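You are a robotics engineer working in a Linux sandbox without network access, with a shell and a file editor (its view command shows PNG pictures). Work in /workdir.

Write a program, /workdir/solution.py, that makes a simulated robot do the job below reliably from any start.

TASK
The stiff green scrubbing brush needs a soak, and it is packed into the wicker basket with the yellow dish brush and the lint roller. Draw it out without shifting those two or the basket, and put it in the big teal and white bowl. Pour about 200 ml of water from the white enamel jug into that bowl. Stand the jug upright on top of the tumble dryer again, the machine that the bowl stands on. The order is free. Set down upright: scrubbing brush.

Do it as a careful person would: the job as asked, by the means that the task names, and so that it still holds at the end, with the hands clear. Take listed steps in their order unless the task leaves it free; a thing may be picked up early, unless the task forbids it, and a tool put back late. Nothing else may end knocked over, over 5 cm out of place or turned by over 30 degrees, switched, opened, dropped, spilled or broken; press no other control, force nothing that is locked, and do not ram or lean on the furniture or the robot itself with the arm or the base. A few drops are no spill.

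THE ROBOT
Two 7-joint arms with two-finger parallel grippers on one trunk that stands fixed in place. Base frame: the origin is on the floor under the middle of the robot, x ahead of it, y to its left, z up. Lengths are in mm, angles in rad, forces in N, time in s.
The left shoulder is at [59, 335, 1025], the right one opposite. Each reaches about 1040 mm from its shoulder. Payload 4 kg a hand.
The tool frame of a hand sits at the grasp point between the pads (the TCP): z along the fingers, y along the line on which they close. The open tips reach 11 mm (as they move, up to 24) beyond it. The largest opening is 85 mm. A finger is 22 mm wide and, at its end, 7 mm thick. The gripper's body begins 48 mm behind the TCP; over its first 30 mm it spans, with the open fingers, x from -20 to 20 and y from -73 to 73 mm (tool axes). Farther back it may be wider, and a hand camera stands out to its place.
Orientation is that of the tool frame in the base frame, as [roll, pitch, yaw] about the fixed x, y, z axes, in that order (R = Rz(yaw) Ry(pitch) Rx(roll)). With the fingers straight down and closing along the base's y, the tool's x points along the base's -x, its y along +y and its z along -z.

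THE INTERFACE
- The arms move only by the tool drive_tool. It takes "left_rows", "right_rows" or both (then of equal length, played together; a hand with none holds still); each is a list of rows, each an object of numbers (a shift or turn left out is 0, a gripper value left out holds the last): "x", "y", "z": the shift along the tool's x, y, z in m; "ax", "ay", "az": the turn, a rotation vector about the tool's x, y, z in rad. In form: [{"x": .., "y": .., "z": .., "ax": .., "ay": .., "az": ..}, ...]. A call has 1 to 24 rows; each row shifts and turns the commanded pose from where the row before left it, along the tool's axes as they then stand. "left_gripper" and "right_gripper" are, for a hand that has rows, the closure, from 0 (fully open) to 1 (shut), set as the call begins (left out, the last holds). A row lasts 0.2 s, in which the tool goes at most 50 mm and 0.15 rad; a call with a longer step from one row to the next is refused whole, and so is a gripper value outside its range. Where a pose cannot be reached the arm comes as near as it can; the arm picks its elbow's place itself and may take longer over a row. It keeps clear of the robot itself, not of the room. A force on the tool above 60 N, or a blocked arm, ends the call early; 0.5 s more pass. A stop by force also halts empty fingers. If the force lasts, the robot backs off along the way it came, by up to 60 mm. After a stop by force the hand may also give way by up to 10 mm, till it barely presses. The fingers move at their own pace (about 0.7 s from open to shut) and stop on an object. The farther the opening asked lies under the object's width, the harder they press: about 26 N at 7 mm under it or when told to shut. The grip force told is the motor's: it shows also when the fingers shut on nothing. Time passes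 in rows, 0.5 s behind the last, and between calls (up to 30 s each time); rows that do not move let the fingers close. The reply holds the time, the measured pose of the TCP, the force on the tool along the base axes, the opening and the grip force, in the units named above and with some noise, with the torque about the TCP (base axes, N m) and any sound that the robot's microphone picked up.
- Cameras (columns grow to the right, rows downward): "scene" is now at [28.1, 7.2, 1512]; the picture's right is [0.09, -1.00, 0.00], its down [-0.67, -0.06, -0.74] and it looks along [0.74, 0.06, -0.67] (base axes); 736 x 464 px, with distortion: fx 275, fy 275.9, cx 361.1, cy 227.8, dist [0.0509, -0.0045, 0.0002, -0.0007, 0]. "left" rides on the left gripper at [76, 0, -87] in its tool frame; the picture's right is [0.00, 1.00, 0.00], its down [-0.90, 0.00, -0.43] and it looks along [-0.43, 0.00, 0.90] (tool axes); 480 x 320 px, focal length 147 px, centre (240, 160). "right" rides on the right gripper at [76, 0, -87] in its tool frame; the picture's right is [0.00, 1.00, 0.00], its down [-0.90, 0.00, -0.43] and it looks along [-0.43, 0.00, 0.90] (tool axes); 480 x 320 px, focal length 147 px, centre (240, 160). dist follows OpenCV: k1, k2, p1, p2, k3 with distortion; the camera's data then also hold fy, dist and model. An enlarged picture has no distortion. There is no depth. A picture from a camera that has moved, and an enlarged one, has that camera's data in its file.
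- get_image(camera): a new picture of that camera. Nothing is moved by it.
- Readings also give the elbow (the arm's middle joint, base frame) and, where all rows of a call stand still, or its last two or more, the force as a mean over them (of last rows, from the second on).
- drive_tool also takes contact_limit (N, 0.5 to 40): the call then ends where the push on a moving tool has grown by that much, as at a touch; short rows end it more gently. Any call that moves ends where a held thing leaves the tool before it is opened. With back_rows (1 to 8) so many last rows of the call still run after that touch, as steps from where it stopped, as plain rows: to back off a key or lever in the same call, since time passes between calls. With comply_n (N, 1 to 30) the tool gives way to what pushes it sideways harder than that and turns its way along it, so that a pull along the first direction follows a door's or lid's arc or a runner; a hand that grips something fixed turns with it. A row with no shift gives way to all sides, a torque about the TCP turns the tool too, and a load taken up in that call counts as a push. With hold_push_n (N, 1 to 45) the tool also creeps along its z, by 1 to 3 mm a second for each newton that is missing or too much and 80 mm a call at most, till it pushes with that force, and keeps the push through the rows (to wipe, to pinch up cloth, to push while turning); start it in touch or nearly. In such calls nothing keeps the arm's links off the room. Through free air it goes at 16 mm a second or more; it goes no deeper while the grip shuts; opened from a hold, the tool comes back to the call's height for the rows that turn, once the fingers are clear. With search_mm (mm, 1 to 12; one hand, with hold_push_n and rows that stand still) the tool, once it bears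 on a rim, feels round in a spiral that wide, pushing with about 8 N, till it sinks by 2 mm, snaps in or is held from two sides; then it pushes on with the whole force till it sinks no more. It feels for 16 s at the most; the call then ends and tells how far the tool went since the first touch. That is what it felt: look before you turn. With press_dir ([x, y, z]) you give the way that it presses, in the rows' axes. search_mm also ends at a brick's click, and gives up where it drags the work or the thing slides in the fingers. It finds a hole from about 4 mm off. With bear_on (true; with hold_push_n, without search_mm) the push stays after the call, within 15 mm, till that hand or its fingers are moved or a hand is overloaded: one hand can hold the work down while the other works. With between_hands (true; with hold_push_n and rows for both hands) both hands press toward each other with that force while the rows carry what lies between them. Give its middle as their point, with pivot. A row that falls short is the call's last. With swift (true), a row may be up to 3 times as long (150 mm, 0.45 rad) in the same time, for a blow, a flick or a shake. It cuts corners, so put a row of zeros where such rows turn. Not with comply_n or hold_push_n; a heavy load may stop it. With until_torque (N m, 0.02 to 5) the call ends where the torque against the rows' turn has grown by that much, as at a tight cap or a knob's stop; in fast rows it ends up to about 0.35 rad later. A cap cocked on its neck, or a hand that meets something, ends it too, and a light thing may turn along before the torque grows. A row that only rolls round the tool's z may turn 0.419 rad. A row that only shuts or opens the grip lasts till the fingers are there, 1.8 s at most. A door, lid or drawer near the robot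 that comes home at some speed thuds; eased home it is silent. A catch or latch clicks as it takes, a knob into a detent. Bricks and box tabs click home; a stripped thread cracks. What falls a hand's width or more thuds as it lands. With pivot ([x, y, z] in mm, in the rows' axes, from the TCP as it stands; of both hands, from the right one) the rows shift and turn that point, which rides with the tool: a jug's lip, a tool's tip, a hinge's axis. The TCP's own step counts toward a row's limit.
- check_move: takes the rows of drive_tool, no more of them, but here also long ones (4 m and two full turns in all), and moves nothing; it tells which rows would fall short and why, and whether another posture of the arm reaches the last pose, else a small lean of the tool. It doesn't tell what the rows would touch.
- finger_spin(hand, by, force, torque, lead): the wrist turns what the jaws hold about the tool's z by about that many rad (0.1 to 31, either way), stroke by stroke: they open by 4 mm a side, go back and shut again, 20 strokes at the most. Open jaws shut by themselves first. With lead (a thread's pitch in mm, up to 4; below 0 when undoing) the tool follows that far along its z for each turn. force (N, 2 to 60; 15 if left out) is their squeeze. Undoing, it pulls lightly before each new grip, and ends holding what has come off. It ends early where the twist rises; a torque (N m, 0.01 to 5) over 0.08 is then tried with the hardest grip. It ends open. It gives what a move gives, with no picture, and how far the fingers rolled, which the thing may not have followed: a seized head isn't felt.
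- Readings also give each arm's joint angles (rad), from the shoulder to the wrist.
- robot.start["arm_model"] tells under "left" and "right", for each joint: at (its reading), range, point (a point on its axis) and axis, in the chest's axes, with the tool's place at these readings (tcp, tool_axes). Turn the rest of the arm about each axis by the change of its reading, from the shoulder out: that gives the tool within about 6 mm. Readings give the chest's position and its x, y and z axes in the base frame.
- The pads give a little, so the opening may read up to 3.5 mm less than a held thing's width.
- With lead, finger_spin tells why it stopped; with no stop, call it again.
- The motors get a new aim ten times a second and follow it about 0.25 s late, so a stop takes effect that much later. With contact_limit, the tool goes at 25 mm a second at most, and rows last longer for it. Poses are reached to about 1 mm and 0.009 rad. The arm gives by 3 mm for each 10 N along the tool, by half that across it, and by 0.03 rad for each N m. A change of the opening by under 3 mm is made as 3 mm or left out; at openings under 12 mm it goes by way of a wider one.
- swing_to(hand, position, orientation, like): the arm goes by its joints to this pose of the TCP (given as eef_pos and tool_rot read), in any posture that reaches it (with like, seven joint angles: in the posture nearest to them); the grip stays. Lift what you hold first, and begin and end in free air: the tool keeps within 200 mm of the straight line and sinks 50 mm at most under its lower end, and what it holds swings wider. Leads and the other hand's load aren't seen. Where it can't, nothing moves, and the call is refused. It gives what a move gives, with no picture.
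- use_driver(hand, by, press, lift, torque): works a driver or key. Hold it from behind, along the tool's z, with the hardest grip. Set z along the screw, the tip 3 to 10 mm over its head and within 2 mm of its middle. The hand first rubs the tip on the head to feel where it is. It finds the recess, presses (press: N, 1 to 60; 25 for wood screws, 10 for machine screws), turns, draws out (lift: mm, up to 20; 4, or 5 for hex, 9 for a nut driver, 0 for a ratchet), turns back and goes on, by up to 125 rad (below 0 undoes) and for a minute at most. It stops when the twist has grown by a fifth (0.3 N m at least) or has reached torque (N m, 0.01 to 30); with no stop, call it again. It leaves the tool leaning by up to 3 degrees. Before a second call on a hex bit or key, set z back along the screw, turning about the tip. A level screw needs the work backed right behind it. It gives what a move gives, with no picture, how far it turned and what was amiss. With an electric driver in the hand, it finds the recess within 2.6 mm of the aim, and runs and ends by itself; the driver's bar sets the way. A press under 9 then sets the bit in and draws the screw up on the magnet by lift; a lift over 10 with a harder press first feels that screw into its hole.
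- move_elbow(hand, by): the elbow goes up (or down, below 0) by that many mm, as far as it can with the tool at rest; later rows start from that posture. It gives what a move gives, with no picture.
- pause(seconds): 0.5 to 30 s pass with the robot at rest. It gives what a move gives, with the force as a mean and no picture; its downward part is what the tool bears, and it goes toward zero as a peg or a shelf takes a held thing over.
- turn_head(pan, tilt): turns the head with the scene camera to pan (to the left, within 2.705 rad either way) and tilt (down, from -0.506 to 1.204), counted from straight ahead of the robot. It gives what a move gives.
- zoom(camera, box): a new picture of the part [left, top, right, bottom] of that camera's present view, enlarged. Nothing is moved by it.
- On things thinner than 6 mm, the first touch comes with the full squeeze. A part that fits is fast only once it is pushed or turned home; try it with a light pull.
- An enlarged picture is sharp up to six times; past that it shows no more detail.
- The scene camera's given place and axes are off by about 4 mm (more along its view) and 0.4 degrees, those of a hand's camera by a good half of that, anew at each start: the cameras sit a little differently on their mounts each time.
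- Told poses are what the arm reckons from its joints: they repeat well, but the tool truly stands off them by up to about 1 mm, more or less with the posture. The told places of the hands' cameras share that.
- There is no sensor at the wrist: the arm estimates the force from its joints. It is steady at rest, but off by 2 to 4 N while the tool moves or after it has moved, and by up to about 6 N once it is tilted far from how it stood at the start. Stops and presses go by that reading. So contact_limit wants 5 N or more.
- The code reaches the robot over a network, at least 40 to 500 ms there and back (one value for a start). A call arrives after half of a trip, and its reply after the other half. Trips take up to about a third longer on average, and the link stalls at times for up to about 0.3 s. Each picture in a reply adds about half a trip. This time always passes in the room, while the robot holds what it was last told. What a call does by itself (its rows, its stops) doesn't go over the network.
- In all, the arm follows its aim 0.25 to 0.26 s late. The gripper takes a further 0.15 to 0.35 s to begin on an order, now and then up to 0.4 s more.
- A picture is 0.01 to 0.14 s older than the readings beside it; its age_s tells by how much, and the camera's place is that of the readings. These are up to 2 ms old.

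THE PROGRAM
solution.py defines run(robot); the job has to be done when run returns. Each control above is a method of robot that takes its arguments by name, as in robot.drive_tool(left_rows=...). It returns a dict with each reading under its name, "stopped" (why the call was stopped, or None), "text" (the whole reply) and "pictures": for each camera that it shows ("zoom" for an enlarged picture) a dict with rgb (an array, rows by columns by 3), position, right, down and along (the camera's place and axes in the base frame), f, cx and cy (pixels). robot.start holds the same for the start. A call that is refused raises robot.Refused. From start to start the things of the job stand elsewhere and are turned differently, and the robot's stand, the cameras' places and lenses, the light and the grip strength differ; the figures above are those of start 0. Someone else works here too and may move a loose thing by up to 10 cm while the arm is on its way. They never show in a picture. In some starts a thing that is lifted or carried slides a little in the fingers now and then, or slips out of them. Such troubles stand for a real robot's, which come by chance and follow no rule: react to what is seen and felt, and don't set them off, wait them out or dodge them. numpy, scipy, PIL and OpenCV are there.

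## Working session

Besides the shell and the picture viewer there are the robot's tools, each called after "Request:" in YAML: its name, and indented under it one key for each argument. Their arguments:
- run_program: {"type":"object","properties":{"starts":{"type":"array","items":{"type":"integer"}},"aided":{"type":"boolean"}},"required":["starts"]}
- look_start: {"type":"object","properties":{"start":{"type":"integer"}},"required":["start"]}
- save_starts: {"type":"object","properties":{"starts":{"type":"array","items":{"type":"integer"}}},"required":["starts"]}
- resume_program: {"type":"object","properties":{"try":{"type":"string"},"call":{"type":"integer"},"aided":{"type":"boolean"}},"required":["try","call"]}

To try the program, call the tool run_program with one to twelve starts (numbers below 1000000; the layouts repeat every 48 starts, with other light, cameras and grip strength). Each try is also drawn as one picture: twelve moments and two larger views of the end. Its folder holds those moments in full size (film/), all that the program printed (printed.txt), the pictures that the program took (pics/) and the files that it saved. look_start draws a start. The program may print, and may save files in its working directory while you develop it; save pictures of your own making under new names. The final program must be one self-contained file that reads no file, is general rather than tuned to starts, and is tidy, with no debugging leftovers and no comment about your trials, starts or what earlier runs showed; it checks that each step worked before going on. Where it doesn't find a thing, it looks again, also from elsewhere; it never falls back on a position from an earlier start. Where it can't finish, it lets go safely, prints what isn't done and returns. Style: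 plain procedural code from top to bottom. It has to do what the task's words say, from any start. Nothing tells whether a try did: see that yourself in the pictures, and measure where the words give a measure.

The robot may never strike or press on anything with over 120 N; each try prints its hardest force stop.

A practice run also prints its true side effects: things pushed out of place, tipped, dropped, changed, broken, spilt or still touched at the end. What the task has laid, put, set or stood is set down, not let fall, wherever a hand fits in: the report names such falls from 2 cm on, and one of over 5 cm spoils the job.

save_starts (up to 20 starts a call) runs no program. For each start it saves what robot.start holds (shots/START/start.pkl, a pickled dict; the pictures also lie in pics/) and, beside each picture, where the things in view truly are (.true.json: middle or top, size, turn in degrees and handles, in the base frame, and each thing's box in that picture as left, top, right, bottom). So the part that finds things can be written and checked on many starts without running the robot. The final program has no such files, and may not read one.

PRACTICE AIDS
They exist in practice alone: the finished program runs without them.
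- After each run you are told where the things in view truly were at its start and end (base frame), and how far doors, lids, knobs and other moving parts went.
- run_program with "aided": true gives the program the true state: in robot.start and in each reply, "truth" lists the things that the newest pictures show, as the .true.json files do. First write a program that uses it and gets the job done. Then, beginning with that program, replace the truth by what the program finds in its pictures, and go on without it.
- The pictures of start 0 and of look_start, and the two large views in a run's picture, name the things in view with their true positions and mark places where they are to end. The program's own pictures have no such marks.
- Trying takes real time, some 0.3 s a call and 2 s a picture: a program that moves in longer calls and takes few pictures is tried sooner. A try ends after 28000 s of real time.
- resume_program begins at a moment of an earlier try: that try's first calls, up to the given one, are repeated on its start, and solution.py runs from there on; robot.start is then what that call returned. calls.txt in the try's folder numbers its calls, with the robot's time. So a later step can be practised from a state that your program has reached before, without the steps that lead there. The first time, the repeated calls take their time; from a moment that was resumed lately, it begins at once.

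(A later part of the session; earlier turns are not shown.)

View /tmp/m.png

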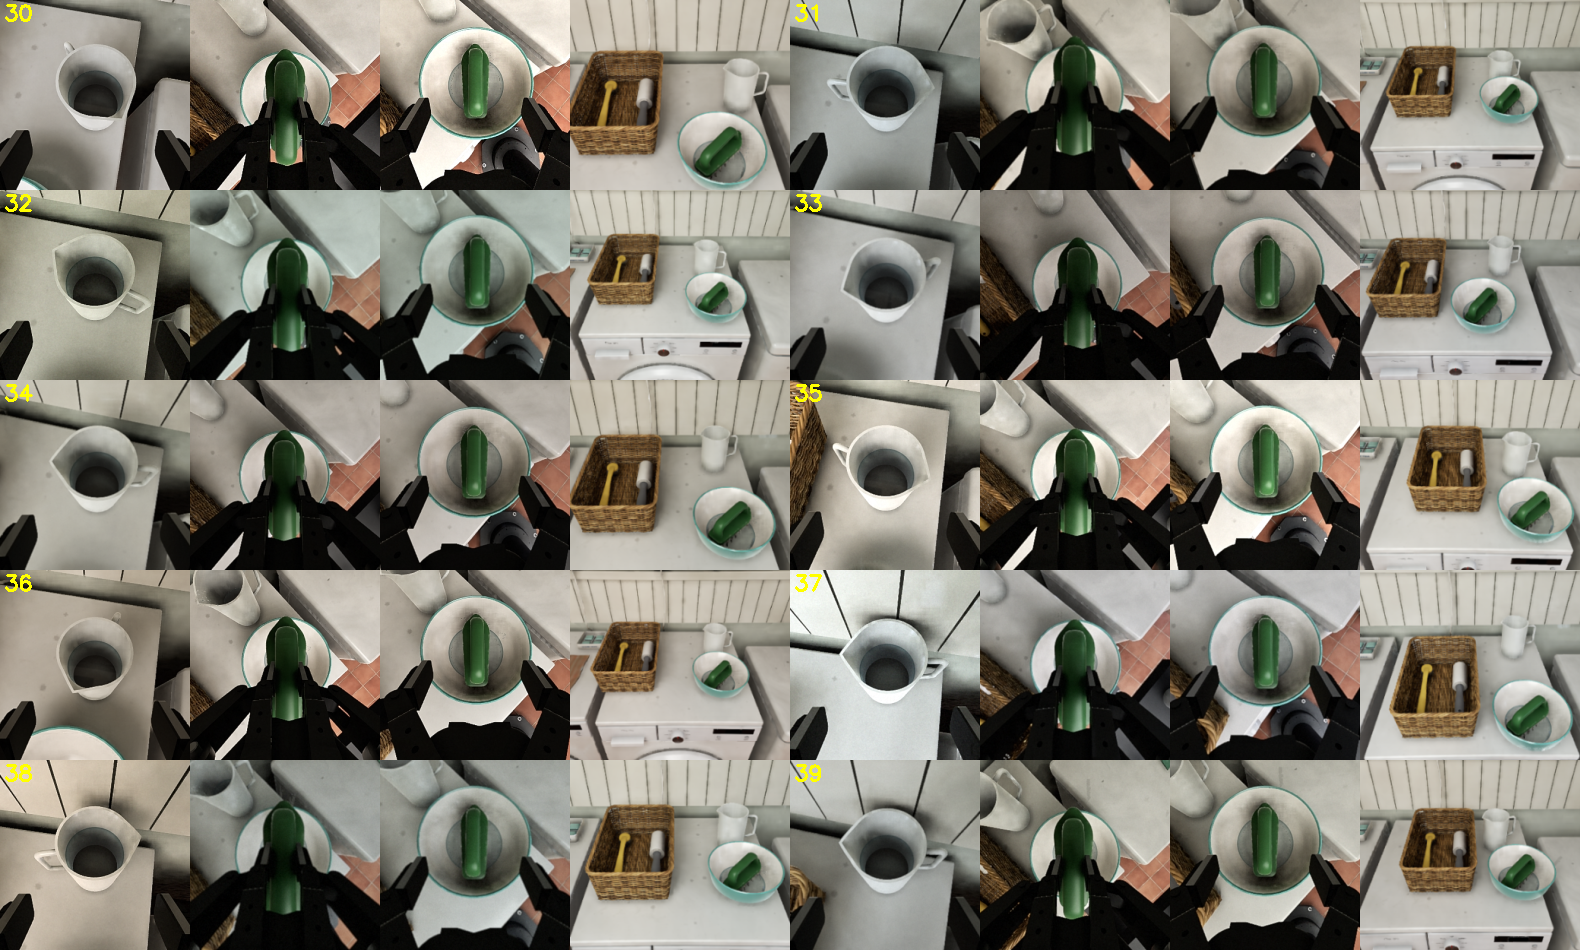

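Request:
run_program:
  starts: [40,41,42,43,44,45,46,47]

```text
start 40: the program ran to its end; ended at 210 s after 92 calls; force stops 0; side effects: none; picture: runs/028_start40/film.png
truly, at the start (base frame, mm): scrubbing brush middle [662.0, 130.0, 900.0], turned 0.0 degrees; teal mixing bowl middle [586.0, -147.0, 898.0], turned -106.0 degrees; enamel watering jug middle [883.0, -168.0, 925.0], turned -106.0 degrees; tumble dryer top top [745.0, 30.0, 850.0], turned -90.0 degrees; dish brush middle [665.0, 190.0, 878.0], turned 0.0 degrees; lint roller middle [665.0, 66.0, 884.0], turned 0.0 degrees; tumble dryer start button middle [454.0, -225.0, 760.0], slid to -0.0 (shut 0.0, open 2.0); tumble dryer power button middle [454.0, -120.0, 760.0], slid to -0.0 (shut 0.0, open 2.0); washing machine power button middle [474.0, 520.0, 760.0], slid to -0.0 (shut 0.0, open 2.0); washing machine program dial middle [466.0, 675.0, 776.0], turned to 0.0 degrees (shut 0.0, open 315.0); washing machine start button middle [474.0, 415.0, 760.0], slid to -0.0 (shut 0.0, open 2.0)
truly, at the end (base frame, mm): scrubbing brush middle [586.0, -147.0, 924.0], turned -42.0 degrees; teal mixing bowl middle [586.0, -147.0, 898.0], turned -106.0 degrees; enamel watering jug middle [835.0, -164.0, 925.0], turned -118.0 degrees; tumble dryer top top [745.0, 30.0, 850.0], turned -90.0 degrees; dish brush middle [665.0, 190.0, 878.0], turned 0.0 degrees; lint roller middle [665.0, 66.0, 884.0], turned 0.0 degrees; washing machine power button middle [474.0, 520.0, 760.0], slid to -0.0 (shut 0.0, open 2.0); washing machine start button middle [474.0, 415.0, 760.0], slid to -0.0 (shut 0.0, open 2.0); orange hand towel middle [669.0, 668.0, 853.0], its own corners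 [[515.0, 883.0, 853.0], [517.0, 479.0, 854.0], [810.0, 464.0, 859.0], [809.0, 867.0, 857.0]], 100% lying open; washing machine program dial middle [466.0, 675.0, 776.0], turned to 0.0 degrees (shut 0.0, open 315.0); chest freezer lid middle [658.0, -730.0, 822.0], turned to -0.0 degrees (shut 0.0, open 80.0); tumble dryer start button middle [454.0, -225.0, 760.0], slid to -0.0 (shut 0.0, open 2.0)
truly, parts that move: tumble dryer start button slides from 0 (shut) to 2 (open) mm: -0 at the start, -0 to -0 on the way, -0 at the end; tumble dryer power button slides from 0 (shut) to 2 (open) mm: -0 at the start, -0 to -0 on the way, -0 at the end; washing machine power button slides from 0 (shut) to 2 (open) mm: -0 at the start, -0 to -0 on the way, -0 at the end; washing machine program dial turns from 0 (shut) to 315 (open) degrees: 0 at the start, 0 to 0 on the way, 0 at the end; washing machine start button slides from 0 (shut) to 2 (open) mm: -0 at the start, -0 to -0 on the way, -0 at the end; chest freezer lid turns from 0 (shut) to 80 (open) degrees: -0 at the start, -0 to -0 on the way, -0 at the end; tumble dryer water tank slides from 0 (shut) to 200 (open) mm: 0 at the start, 0 to 0 on the way, 0 at the end; tumble dryer program dial turns from 0 (shut) to 315 (open) degrees: 0 at the start, 0 to 0 on the way, 0 at the end
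About 196 ml are poured, and the jug stands on the dryer.
The scrubbing brush stands in the bowl.

start 41: the program ran to its end; ended at 264 s after 110 calls; force stops 0; side effects: none; picture: runs/028_start41/film.png
truly, at the start (base frame, mm): scrubbing brush middle [625.0, 130.0, 900.0], turned 0.0 degrees; teal mixing bowl middle [521.0, -155.0, 898.0], turned -173.0 degrees; enamel watering jug middle [740.0, -158.0, 925.0], turned 108.0 degrees; tumble dryer top top [695.0, 30.0, 850.0], turned -90.0 degrees; dish brush middle [628.0, 190.0, 878.0], turned 0.0 degrees; lint roller middle [628.0, 66.0, 884.0], turned 0.0 degrees; washing machine program dial middle [416.0, 675.0, 776.0], turned to 0.0 degrees (shut 0.0, open 315.0); orange hand towel middle [619.0, 668.0, 853.0], its own corners [[465.0, 883.0, 853.0], [467.0, 479.0, 854.0], [760.0, 464.0, 859.0], [760.0, 867.0, 857.0]], 100% lying open
truly, at the end (base frame, mm): scrubbing brush middle [521.0, -155.0, 924.0], turned -47.0 degrees; teal mixing bowl middle [521.0, -155.0, 898.0], turned -173.0 degrees; enamel watering jug middle [739.0, -188.0, 925.0], turned -94.0 degrees; tumble dryer top top [695.0, 30.0, 850.0], turned -90.0 degrees; dish brush middle [628.0, 190.0, 878.0], turned 0.0 degrees; lint roller middle [628.0, 66.0, 884.0], turned 0.0 degrees; orange hand towel middle [619.0, 668.0, 853.0], its own corners [[465.0, 883.0, 853.0], [467.0, 479.0, 854.0], [760.0, 464.0, 859.0], [760.0, 867.0, 857.0]], 100% lying open; washing machine power button middle [424.0, 520.0, 760.0], slid to -0.0 (shut 0.0, open 2.0); washing machine start button middle [424.0, 415.0, 760.0], slid to -0.0 (shut 0.0, open 2.0); washing machine program dial middle [416.0, 675.0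, 776.0], turned to 0.0 degrees (shut 0.0, open 315.0); chest freezer lid middle [608.0, -730.0, 822.0], turned to -0.0 degrees (shut 0.0, open 80.0); tumble dryer water tank middle [478.0, 218.0, 768.0], slid to 0.0 (shut 0.0, open 200.0); wicker basket middle [628.0, 130.0, 915.0], turned 0.0 degrees
truly, parts that move: washing machine program dial turns from 0 (shut) to 315 (open) degrees: 0 at the start, 0 to 0 on the way, 0 at the end; tumble dryer water tank slides from 0 (shut) to 200 (open) mm: 0 at the start, 0 to 0 on the way, 0 at the end; chest freezer lid turns from 0 (shut) to 80 (open) degrees: -0 at the start, -0 to -0 on the way, -0 at the end; washing machine power button slides from 0 (shut) to 2 (open) mm: -0 at the start, -0 to -0 on the way, -0 at the end; washing machine start button slides from 0 (shut) to 2 (open) mm: -0 at the start, -0 to -0 on the way, -0 at the end; tumble dryer power button slides from 0 (shut) to 2 (open) mm: -0 at the start, -0 to -0 on the way, -0 at the end; tumble dryer start button slides from 0 (shut) to 2 (open) mm: -0 at the start, -0 to -0 on the way, -0 at the end; tumble dryer program dial turns from 0 (shut) to 315 (open) degrees: 0 at the start, 0 to 0 on the way, 0 at the end
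About 188 ml are poured, and the jug stands on the dryer.
The scrubbing brush stands in the bowl.

start 42: the program ran to its end; ended at 264 s after 120 calls; force stops 0; side effects: none; picture: runs/028_start42/film.png
truly, at the start (base frame, mm): scrubbing brush middle [713.0, 130.0, 900.0], turned 0.0 degrees; teal mixing bowl middle [555.0, -184.0, 898.0], turned -5.0 degrees; enamel watering jug middle [898.0, -153.0, 925.0], turned 28.0 degrees; tumble dryer top top [745.0, 30.0, 850.0], turned -90.0 degrees; dish brush middle [716.0, 190.0, 878.0], turned 0.0 degrees; lint roller middle [716.0, 66.0, 884.0], turned 0.0 degrees; washing machine power button middle [474.0, 520.0, 760.0], slid to -0.0 (shut 0.0, open 2.0); washing machine program dial middle [466.0, 675.0, 776.0], turned to 0.0 degrees (shut 0.0, open 315.0); washing machine start button middle [474.0, 415.0, 760.0], slid to -0.0 (shut 0.0, open 2.0)
truly, at the end (base frame, mm): scrubbing brush middle [555.0, -183.0, 924.0], turned -47.0 degrees; teal mixing bowl middle [555.0, -184.0, 898.0], turned -5.0 degrees; enamel watering jug middle [838.0, -172.0, 925.0], turned -86.0 degrees; tumble dryer top top [745.0, 30.0, 850.0], turned -90.0 degrees; dish brush middle [716.0, 190.0, 878.0], turned 0.0 degrees; lint roller middle [716.0, 66.0, 884.0], turned 0.0 degrees; washing machine power button middle [474.0, 520.0, 760.0], slid to -0.0 (shut 0.0, open 2.0); washing machine start button middle [474.0, 415.0, 760.0], slid to -0.0 (shut 0.0, open 2.0); orange hand towel middle [669.0, 668.0, 853.0], its own corners [[515.0, 883.0, 853.0], [517.0, 479.0, 854.0], [810.0, 464.0, 859.0], [810.0, 867.0, 857.0]], 100% lying open; washing machine program dial middle [466.0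, 675.0, 776.0], turned to 0.0 degrees (shut 0.0, open 315.0); chest freezer lid middle [658.0, -730.0, 822.0], turned to -0.0 degrees (shut 0.0, open 80.0); tumble dryer start button middle [454.0, -225.0, 760.0], slid to -0.0 (shut 0.0, open 2.0)
truly, parts that move: washing machine power button slides from 0 (shut) to 2 (open) mm: -0 at the start, -0 to -0 on the way, -0 at the end; washing machine program dial turns from 0 (shut) to 315 (open) degrees: 0 at the start, 0 to 0 on the way, 0 at the end; washing machine start button slides from 0 (shut) to 2 (open) mm: -0 at the start, -0 to -0 on the way, -0 at the end; chest freezer lid turns from 0 (shut) to 80 (open) degrees: -0 at the start, -0 to -0 on the way, -0 at the end; tumble dryer start button slides from 0 (shut) to 2 (open) mm: -0 at the start, -0 to -0 on the way, -0 at the end; tumble dryer power button slides from 0 (shut) to 2 (open) mm: -0 at the start, -0 to -0 on the way, -0 at the end; tumble dryer water tank slides from 0 (shut) to 200 (open) mm: 0 at the start, 0 to 0 on the way, 0 at the end; tumble dryer program dial turns from 0 (shut) to 315 (open) degrees: 0 at the start, 0 to 0 on the way, 0 at the end
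About 201 ml are poured, and the jug stands on the dryer.
The scrubbing brush stands in the bowl.

start 43: the program ran to its end; ended at 307 s after 129 calls; force stops 0; side effects: none; picture: runs/028_start43/film.png
truly, at the start (base frame, mm): scrubbing brush middle [697.0, 239.0, 900.0], turned 0.0 degrees; teal mixing bowl middle [588.0, -77.0, 898.0], turned -17.0 degrees; enamel watering jug middle [873.0, -73.0, 925.0], turned 102.0 degrees; dish brush middle [700.0, 299.0, 878.0], turned 0.0 degrees; lint roller middle [700.0, 175.0, 884.0], turned 0.0 degrees; tumble dryer power button middle [404.0, -120.0, 760.0], slid to -0.0 (shut 0.0, open 2.0); tumble dryer start button middle [404.0, -225.0, 760.0], slid to -0.0 (shut 0.0, open 2.0); tumble dryer program dial middle [396.0, 35.0, 776.0], turned to 0.0 degrees (shut 0.0, open 315.0); washing machine program dial middle [416.0, 675.0, 776.0], turned to 0.0 degrees (shut 0.0, open 315.0); washing machine power button middle [424.0, 520.0, 760.0], slid to -0.0 (shut 0.0, open 2.0)
truly, at the end (base frame, mm): scrubbing brush middle [586.0, -77.0, 924.0], turned -38.0 degrees; teal mixing bowl middle [588.0, -77.0, 898.0], turned -18.0 degrees; enamel watering jug middle [824.0, -102.0, 925.0], turned -101.0 degrees; dish brush middle [700.0, 299.0, 878.0], turned 0.0 degrees; lint roller middle [700.0, 175.0, 884.0], turned 0.0 degrees; orange hand towel middle [619.0, 668.0, 853.0], its own corners [[465.0, 883.0, 853.0], [467.0, 479.0, 854.0], [760.0, 464.0, 859.0], [760.0, 867.0, 857.0]], 100% lying open; washing machine power button middle [424.0, 520.0, 760.0], slid to -0.0 (shut 0.0, open 2.0); washing machine start button middle [424.0, 415.0, 760.0], slid to -0.0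 (shut 0.0, open 2.0); wicker basket middle [700.0, 239.0, 915.0], turned 0.0 degrees; washing machine program dial middle [416.0, 675.0, 776.0], turned to 0.0 degrees (shut 0.0, open 315.0); chest freezer lid middle [608.0, -730.0, 822.0], turned to -0.0 degrees (shut 0.0, open 80.0); tumble dryer water tank middle [478.0, 218.0, 768.0], slid to 0.0 (shut 0.0, open 200.0)
truly, parts that move: tumble dryer power button slides from 0 (shut) to 2 (open) mm: -0 at the start, -0 to -0 on the way, -0 at the end; tumble dryer start button slides from 0 (shut) to 2 (open) mm: -0 at the start, -0 to -0 on the way, -0 at the end; tumble dryer program dial turns from 0 (shut) to 315 (open) degrees: 0 at the start, 0 to 0 on the way, 0 at the end; washing machine program dial turns from 0 (shut) to 315 (open) degrees: 0 at the start, 0 to 0 on the way, 0 at the end; washing machine power button slides from 0 (shut) to 2 (open) mm: -0 at the start, -0 to -0 on the way, -0 at the end; washing machine start button slides from 0 (shut) to 2 (open) mm: -0 at the start, -0 to -0 on the way, -0 at the end; tumble dryer water tank slides from 0 (shut) to 200 (open) mm: 0 at the start, 0 to 0 on the way, 0 at the end; chest freezer lid turns from 0 (shut) to 80 (open) degrees: -0 at the start, -0 to -0 on the way, -0 at the end
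About 195 ml are poured, and the jug stands on the dryer.
The scrubbing brush stands in the bowl.

start 44: the program ran to its end; ended at 183 s after 81 calls; force stops 0; side effects: none; picture: runs/028_start44/film.png
truly, at the start (base frame, mm): scrubbing brush middle [697.0, 168.0, 900.0], turned 0.0 degrees; teal mixing bowl middle [507.0, -132.0, 898.0], turned -73.0 degrees; enamel watering jug middle [780.0, -63.0, 925.0], turned -79.0 degrees; tumble dryer top top [695.0, 30.0, 850.0], turned -90.0 degrees; dish brush middle [700.0, 228.0, 878.0], turned 0.0 degrees; lint roller middle [700.0, 104.0, 884.0], turned 0.0 degrees; tumble dryer start button middle [404.0, -225.0, 760.0], slid to -0.0 (shut 0.0, open 2.0); tumble dryer power button middle [404.0, -120.0, 760.0], slid to -0.0 (shut 0.0, open 2.0); washing machine power button middle [424.0, 520.0, 760.0], slid to -0.0 (shut 0.0, open 2.0); washing machine program dial middle [416.0, 675.0, 776.0], turned to 0.0 degrees (shut 0.0, open 315.0); washing machine start button middle [424.0, 415.0, 760.0], slid to -0.0 (shut 0.0, open 2.0); orange hand towel middle [619.0, 668.0, 853.0], its own corners [[465.0, 883.0, 853.0], [467.0, 479.0, 854.0], [760.0, 464.0, 859.0], [759.0, 867.0, 857.0]], 100% lying open; tumble dryer program dial middle [396.0, 35.0, 776.0], turned to 0.0 degrees (shut 0.0, open 315.0)
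truly, at the end (base frame, mm): scrubbing brush middle [509.0, -133.0, 924.0], turned -46.0 degrees; teal mixing bowl middle [507.0, -132.0, 898.0], turned -73.0 degrees; enamel watering jug middle [777.0, -62.0, 925.0], turned -82.0 degrees; tumble dryer top top [695.0, 30.0, 850.0], turned -90.0 degrees; dish brush middle [700.0, 228.0, 878.0], turned 0.0 degrees; lint roller middle [700.0, 104.0, 884.0], turned 0.0 degrees; orange hand towel middle [619.0, 668.0, 853.0], its own corners [[465.0, 883.0, 853.0], [467.0, 479.0, 854.0], [760.0, 464.0, 859.0], [759.0, 867.0, 857.0]], 100% lying open; washing machine power button middle [424.0, 520.0, 760.0], slid to -0.0 (shut 0.0, open 2.0); washing machine start button middle [424.0, 415.0, 760.0], slid to -0.0 (shut 0.0, open 2.0); washing machine program dial middle [416.0, 675.0, 776.0], turned to 0.0 degrees (shut 0.0, open 315.0); chest freezer lid middle [608.0, -730.0, 822.0], turned to -0.0 degrees (shut 0.0, open 80.0); tumble dryer water tank middle [478.0, 218.0, 768.0], slid to 0.0 (shut 0.0, open 200.0)
truly, parts that move: tumble dryer start button slides from 0 (shut) to 2 (open) mm: -0 at the start, -0 to -0 on the way, -0 at the end; tumble dryer power button slides from 0 (shut) to 2 (open) mm: -0 at the start, -0 to -0 on the way, -0 at the end; washing machine power button slides from 0 (shut) to 2 (open) mm: -0 at the start, -0 to -0 on the way, -0 at the end; washing machine program dial turns from 0 (shut) to 315 (open) degrees: 0 at the start, 0 to 0 on the way, 0 at the end; washing machine start button slides from 0 (shut) to 2 (open) mm: -0 at the start, -0 to -0 on the way, -0 at the end; tumble dryer program dial turns from 0 (shut) to 315 (open) degrees: 0 at the start, 0 to 0 on the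 way, 0 at the end; tumble dryer water tank slides from 0 (shut) to 200 (open) mm: 0 at the start, 0 to 0 on the way, 0 at the end; chest freezer lid turns from 0 (shut) to 80 (open) degrees: -0 at the start, -0 to -0 on the way, -0 at the end
About 195 ml are poured, and the jug stands on the dryer.
The scrubbing brush stands in the bowl.

start 45: the program ran to its end; ended at 226 s after 109 calls; force stops 0; side effects: none; picture: runs/028_start45/film.png
truly, at the start (base frame, mm): scrubbing brush middle [797.0, 191.0, 900.0], turned 0.0 degrees; teal mixing bowl middle [676.0, -101.0, 898.0], turned -20.0 degrees; enamel watering jug middle [898.0, -199.0, 925.0], turned -102.0 degrees; tumble dryer top top [795.0, 30.0, 850.0], turned -90.0 degrees; dish brush middle [800.0, 251.0, 878.0], turned 0.0 degrees; lint roller middle [800.0, 127.0, 884.0], turned 0.0 degrees; tumble dryer start button middle [504.0, -225.0, 760.0], slid to -0.0 (shut 0.0, open 2.0)
truly, at the end (base frame, mm): scrubbing brush middle [675.0, -101.0, 923.0], turned -36.0 degrees; teal mixing bowl middle [676.0, -101.0, 898.0], turned -20.0 degrees; enamel watering jug middle [837.0, -195.0, 925.0], turned -107.0 degrees; tumble dryer top top [795.0, 30.0, 850.0], turned -90.0 degrees; dish brush middle [800.0, 251.0, 878.0], turned 0.0 degrees; lint roller middle [800.0, 127.0, 884.0], turned 0.0 degrees; washing machine power button middle [524.0, 520.0, 760.0], slid to -0.0 (shut 0.0, open 2.0); washing machine start button middle [524.0, 415.0, 760.0], slid to -0.0 (shut 0.0, open 2.0); washing machine program dial middle [516.0, 675.0, 776.0], turned to 0.0 degrees (shut 0.0, open 315.0); orange hand towel middle [719.0, 668.0, 853.0], its own corners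 [[565.0, 883.0, 853.0], [567.0, 479.0, 854.0], [860.0, 464.0, 859.0], [860.0, 867.0, 857.0]], 100% lying open; tumble dryer start button middle [504.0, -225.0, 760.0], slid to -0.0 (shut 0.0, open 2.0)
truly, parts that move: tumble dryer start button slides from 0 (shut) to 2 (open) mm: -0 at the start, -0 to -0 on the way, -0 at the end; washing machine program dial turns from 0 (shut) to 315 (open) degrees: 0 at the start, 0 to 0 on the way, 0 at the end; washing machine power button slides from 0 (shut) to 2 (open) mm: -0 at the start, -0 to -0 on the way, -0 at the end; washing machine start button slides from 0 (shut) to 2 (open) mm: -0 at the start, -0 to -0 on the way, -0 at the end; tumble dryer power button slides from 0 (shut) to 2 (open) mm: -0 at the start, -0 to -0 on the way, -0 at the end; tumble dryer program dial turns from 0 (shut) to 315 (open) degrees: 0 at the start, 0 to 0 on the way, 0 at the end; tumble dryer water tank slides from 0 (shut) to 200 (open) mm: 0 at the start, 0 to 0 on the way, 0 at the end
About 187 ml are poured, and the jug stands on the dryer.
Starting over with the brush: the left hand did not get through: stopped in row 10 (left hand): the held thing left the tool; the commanded pose is now the measured one.
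The scrubbing brush stands in the bowl.

start 46: the program ran to its end; ended at 179 s after 80 calls; force stops 0; side effects: none; picture: runs/028_start46/film.png
truly, at the start (base frame, mm): scrubbing brush middle [697.0, 84.0, 900.0], turned 0.0 degrees; teal mixing bowl middle [544.0, -178.0, 898.0], turned -98.0 degrees; enamel watering jug middle [786.0, -174.0, 925.0], turned -97.0 degrees; tumble dryer top top [695.0, 30.0, 850.0], turned -90.0 degrees; dish brush middle [700.0, 144.0, 878.0], turned 0.0 degrees; lint roller middle [700.0, 20.0, 884.0], turned 0.0 degrees; wicker basket middle [700.0, 84.0, 915.0], turned 0.0 degrees; tumble dryer program dial middle [396.0, 35.0, 776.0], turned to 0.0 degrees (shut 0.0, open 315.0); tumble dryer water tank middle [478.0, 218.0, 768.0], slid to 0.0 (shut 0.0, open 200.0)
truly, at the end (base frame, mm): scrubbing brush middle [544.0, -177.0, 924.0], turned -47.0 degrees; teal mixing bowl middle [543.0, -178.0, 898.0], turned -98.0 degrees; enamel watering jug middle [786.0, -175.0, 925.0], turned -95.0 degrees; tumble dryer top top [695.0, 30.0, 850.0], turned -90.0 degrees; dish brush middle [700.0, 144.0, 878.0], turned 0.0 degrees; lint roller middle [700.0, 20.0, 884.0], turned 0.0 degrees; orange hand towel middle [619.0, 668.0, 853.0], its own corners [[465.0, 883.0, 853.0], [467.0, 479.0, 854.0], [760.0, 464.0, 859.0], [760.0, 867.0, 857.0]], 100% lying open; washing machine power button middle [424.0, 520.0, 760.0], slid to -0.0 (shut 0.0, open 2.0); washing machine start button middle [424.0, 415.0, 760.0], slid to -0.0 (shut 0.0, open 2.0); washing machine program dial middle [416.0, 675.0, 776.0], turned to 0.0 degrees (shut 0.0, open 315.0); chest freezer lid middle [608.0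, -730.0, 822.0], turned to -0.0 degrees (shut 0.0, open 80.0); tumble dryer water tank middle [478.0, 218.0, 768.0], slid to 0.0 (shut 0.0, open 200.0)
truly, parts that move: tumble dryer program dial turns from 0 (shut) to 315 (open) degrees: 0 at the start, 0 to 0 on the way, 0 at the end; tumble dryer water tank slides from 0 (shut) to 200 (open) mm: 0 at the start, 0 to 0 on the way, 0 at the end; washing machine program dial turns from 0 (shut) to 315 (open) degrees: 0 at the start, 0 to 0 on the way, 0 at the end; chest freezer lid turns from 0 (shut) to 80 (open) degrees: -0 at the start, -0 to -0 on the way, -0 at the end; washing machine power button slides from 0 (shut) to 2 (open) mm: -0 at the start, -0 to -0 on the way, -0 at the end; washing machine start button slides from 0 (shut) to 2 (open) mm: -0 at the start, -0 to -0 on the way, -0 at the end; tumble dryer start button slides from 0 (shut) to 2 (open) mm: -0 at the start, -0 to -0 on the way, -0 at the end; tumble dryer power button slides from 0 (shut) to 2 (open) mm: -0 at the start, -0 to -0 on the way, -0 at the end
About 196 ml are poured, and the jug stands on the dryer.
The scrubbing brush stands in the bowl.

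start 47: the program ran to its end; ended at 202 s after 95 calls; force stops 0; side effects: none; picture: runs/028_start47/film.png
truly, at the start (base frame, mm): scrubbing brush middle [666.0, 80.0, 900.0], turned 0.0 degrees; teal mixing bowl middle [539.0, -190.0, 898.0], turned -90.0 degrees; enamel watering jug middle [806.0, -223.0, 925.0], turned -46.0 degrees; tumble dryer top top [745.0, -20.0, 850.0], turned -90.0 degrees; dish brush middle [669.0, 140.0, 878.0], turned 0.0 degrees; lint roller middle [669.0, 16.0, 884.0], turned 0.0 degrees; orange hand towel middle [669.0, 618.0, 853.0], its own corners [[515.0, 833.0, 853.0], [517.0, 429.0, 854.0], [810.0, 414.0, 859.0], [810.0, 817.0, 857.0]], 100% lying open; washing machine program dial middle [466.0, 625.0, 776.0], turned to 0.0 degrees (shut 0.0, open 315.0)
truly, at the end (base frame, mm): scrubbing brush middle [537.0, -190.0, 923.0], turned -48.0 degrees; teal mixing bowl middle [539.0, -190.0, 898.0], turned -90.0 degrees; enamel watering jug middle [798.0, -228.0, 925.0], turned -87.0 degrees; tumble dryer top top [745.0, -20.0, 850.0], turned -90.0 degrees; dish brush middle [669.0, 140.0, 878.0], turned 0.0 degrees; lint roller middle [669.0, 16.0, 884.0], turned 0.0 degrees; orange hand towel middle [669.0, 618.0, 853.0], its own corners [[515.0, 833.0, 853.0], [517.0, 429.0, 854.0], [810.0, 414.0, 859.0], [810.0, 817.0, 857.0]], 100% lying open; washing machine power button middle [474.0, 470.0, 760.0], slid to -0.0 (shut 0.0, open 2.0); washing machine program dial middle [466.0, 625.0, 776.0], turned to 0.0 degrees (shut 0.0, open 315.0); washing machine start button middle [474.0, 365.0, 760.0], slid to -0.0 (shut 0.0, open 2.0); tumble dryer start button middle [454.0, -275.0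, 760.0], slid to -0.0 (shut 0.0, open 2.0)
truly, parts that move: washing machine program dial turns from 0 (shut) to 315 (open) degrees: 0 at the start, 0 to 0 on the way, 0 at the end; tumble dryer start button slides from 0 (shut) to 2 (open) mm: -0 at the start, -0 to -0 on the way, -0 at the end; washing machine power button slides from 0 (shut) to 2 (open) mm: -0 at the start, -0 to -0 on the way, -0 at the end; washing machine start button slides from 0 (shut) to 2 (open) mm: -0 at the start, -0 to -0 on the way, -0 at the end; tumble dryer power button slides from 0 (shut) to 2 (open) mm: -0 at the start, -0 to -0 on the way, -0 at the end; tumble dryer water tank slides from 0 (shut) to 200 (open) mm: 0 at the start, 0 to 0 on the way, 0 at the end; tumble dryer program dial turns from 0 (shut) to 315 (open) degrees: 0 at the start, 0 to 0 on the way, 0 at the end
About 198 ml are poured, and the jug stands on the dryer.
The scrubbing brush stands in the bowl.
```

```bash
cd /workdir && cmp solution.py runs/028_start47/solution.py && cmp solution.py runs/027_start30/solution.py && echo same && python - <<'E'
import cv2,glob,numpy as np
tiles=[]
for s in range(40,48):
    d=f'runs/028_start{s}'
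    im=cv2.imread(sorted(glob.glob(d+'/pics/*_zoom.png'))[-1]); h,w=im.shape[:2]; m=min(h,w)
    a=cv2.resize(im[(h-m)//2:(h+m)//2,(w-m)//2:(w+m)//2],(200,200),interpolation=cv2.INTER_AREA)
    e=cv2.resize(cv2.imread(sorted(glob.glob(d+'/film/*'))[-1]),(320,200),interpolation=cv2.INTER_AREA)
    t=np.hstack([a,e]); cv2.putText(t,str(s),(4,20),0,0.7,(0,255,255),2); tiles.append(t)
cv2.imwrite('/tmp/m.png',np.vstack([np.hstack(tiles[i:i+2]) for i in range(0,8,2)]))
E
```

```text
same
```

View /tmp/m.png

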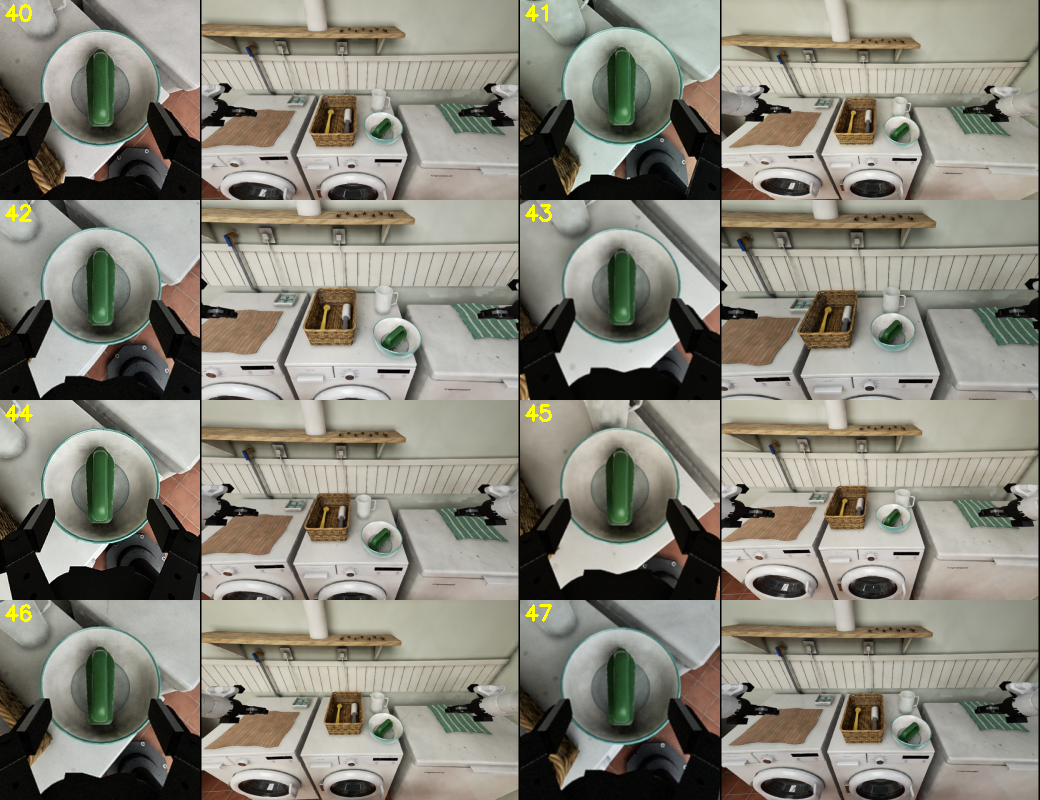

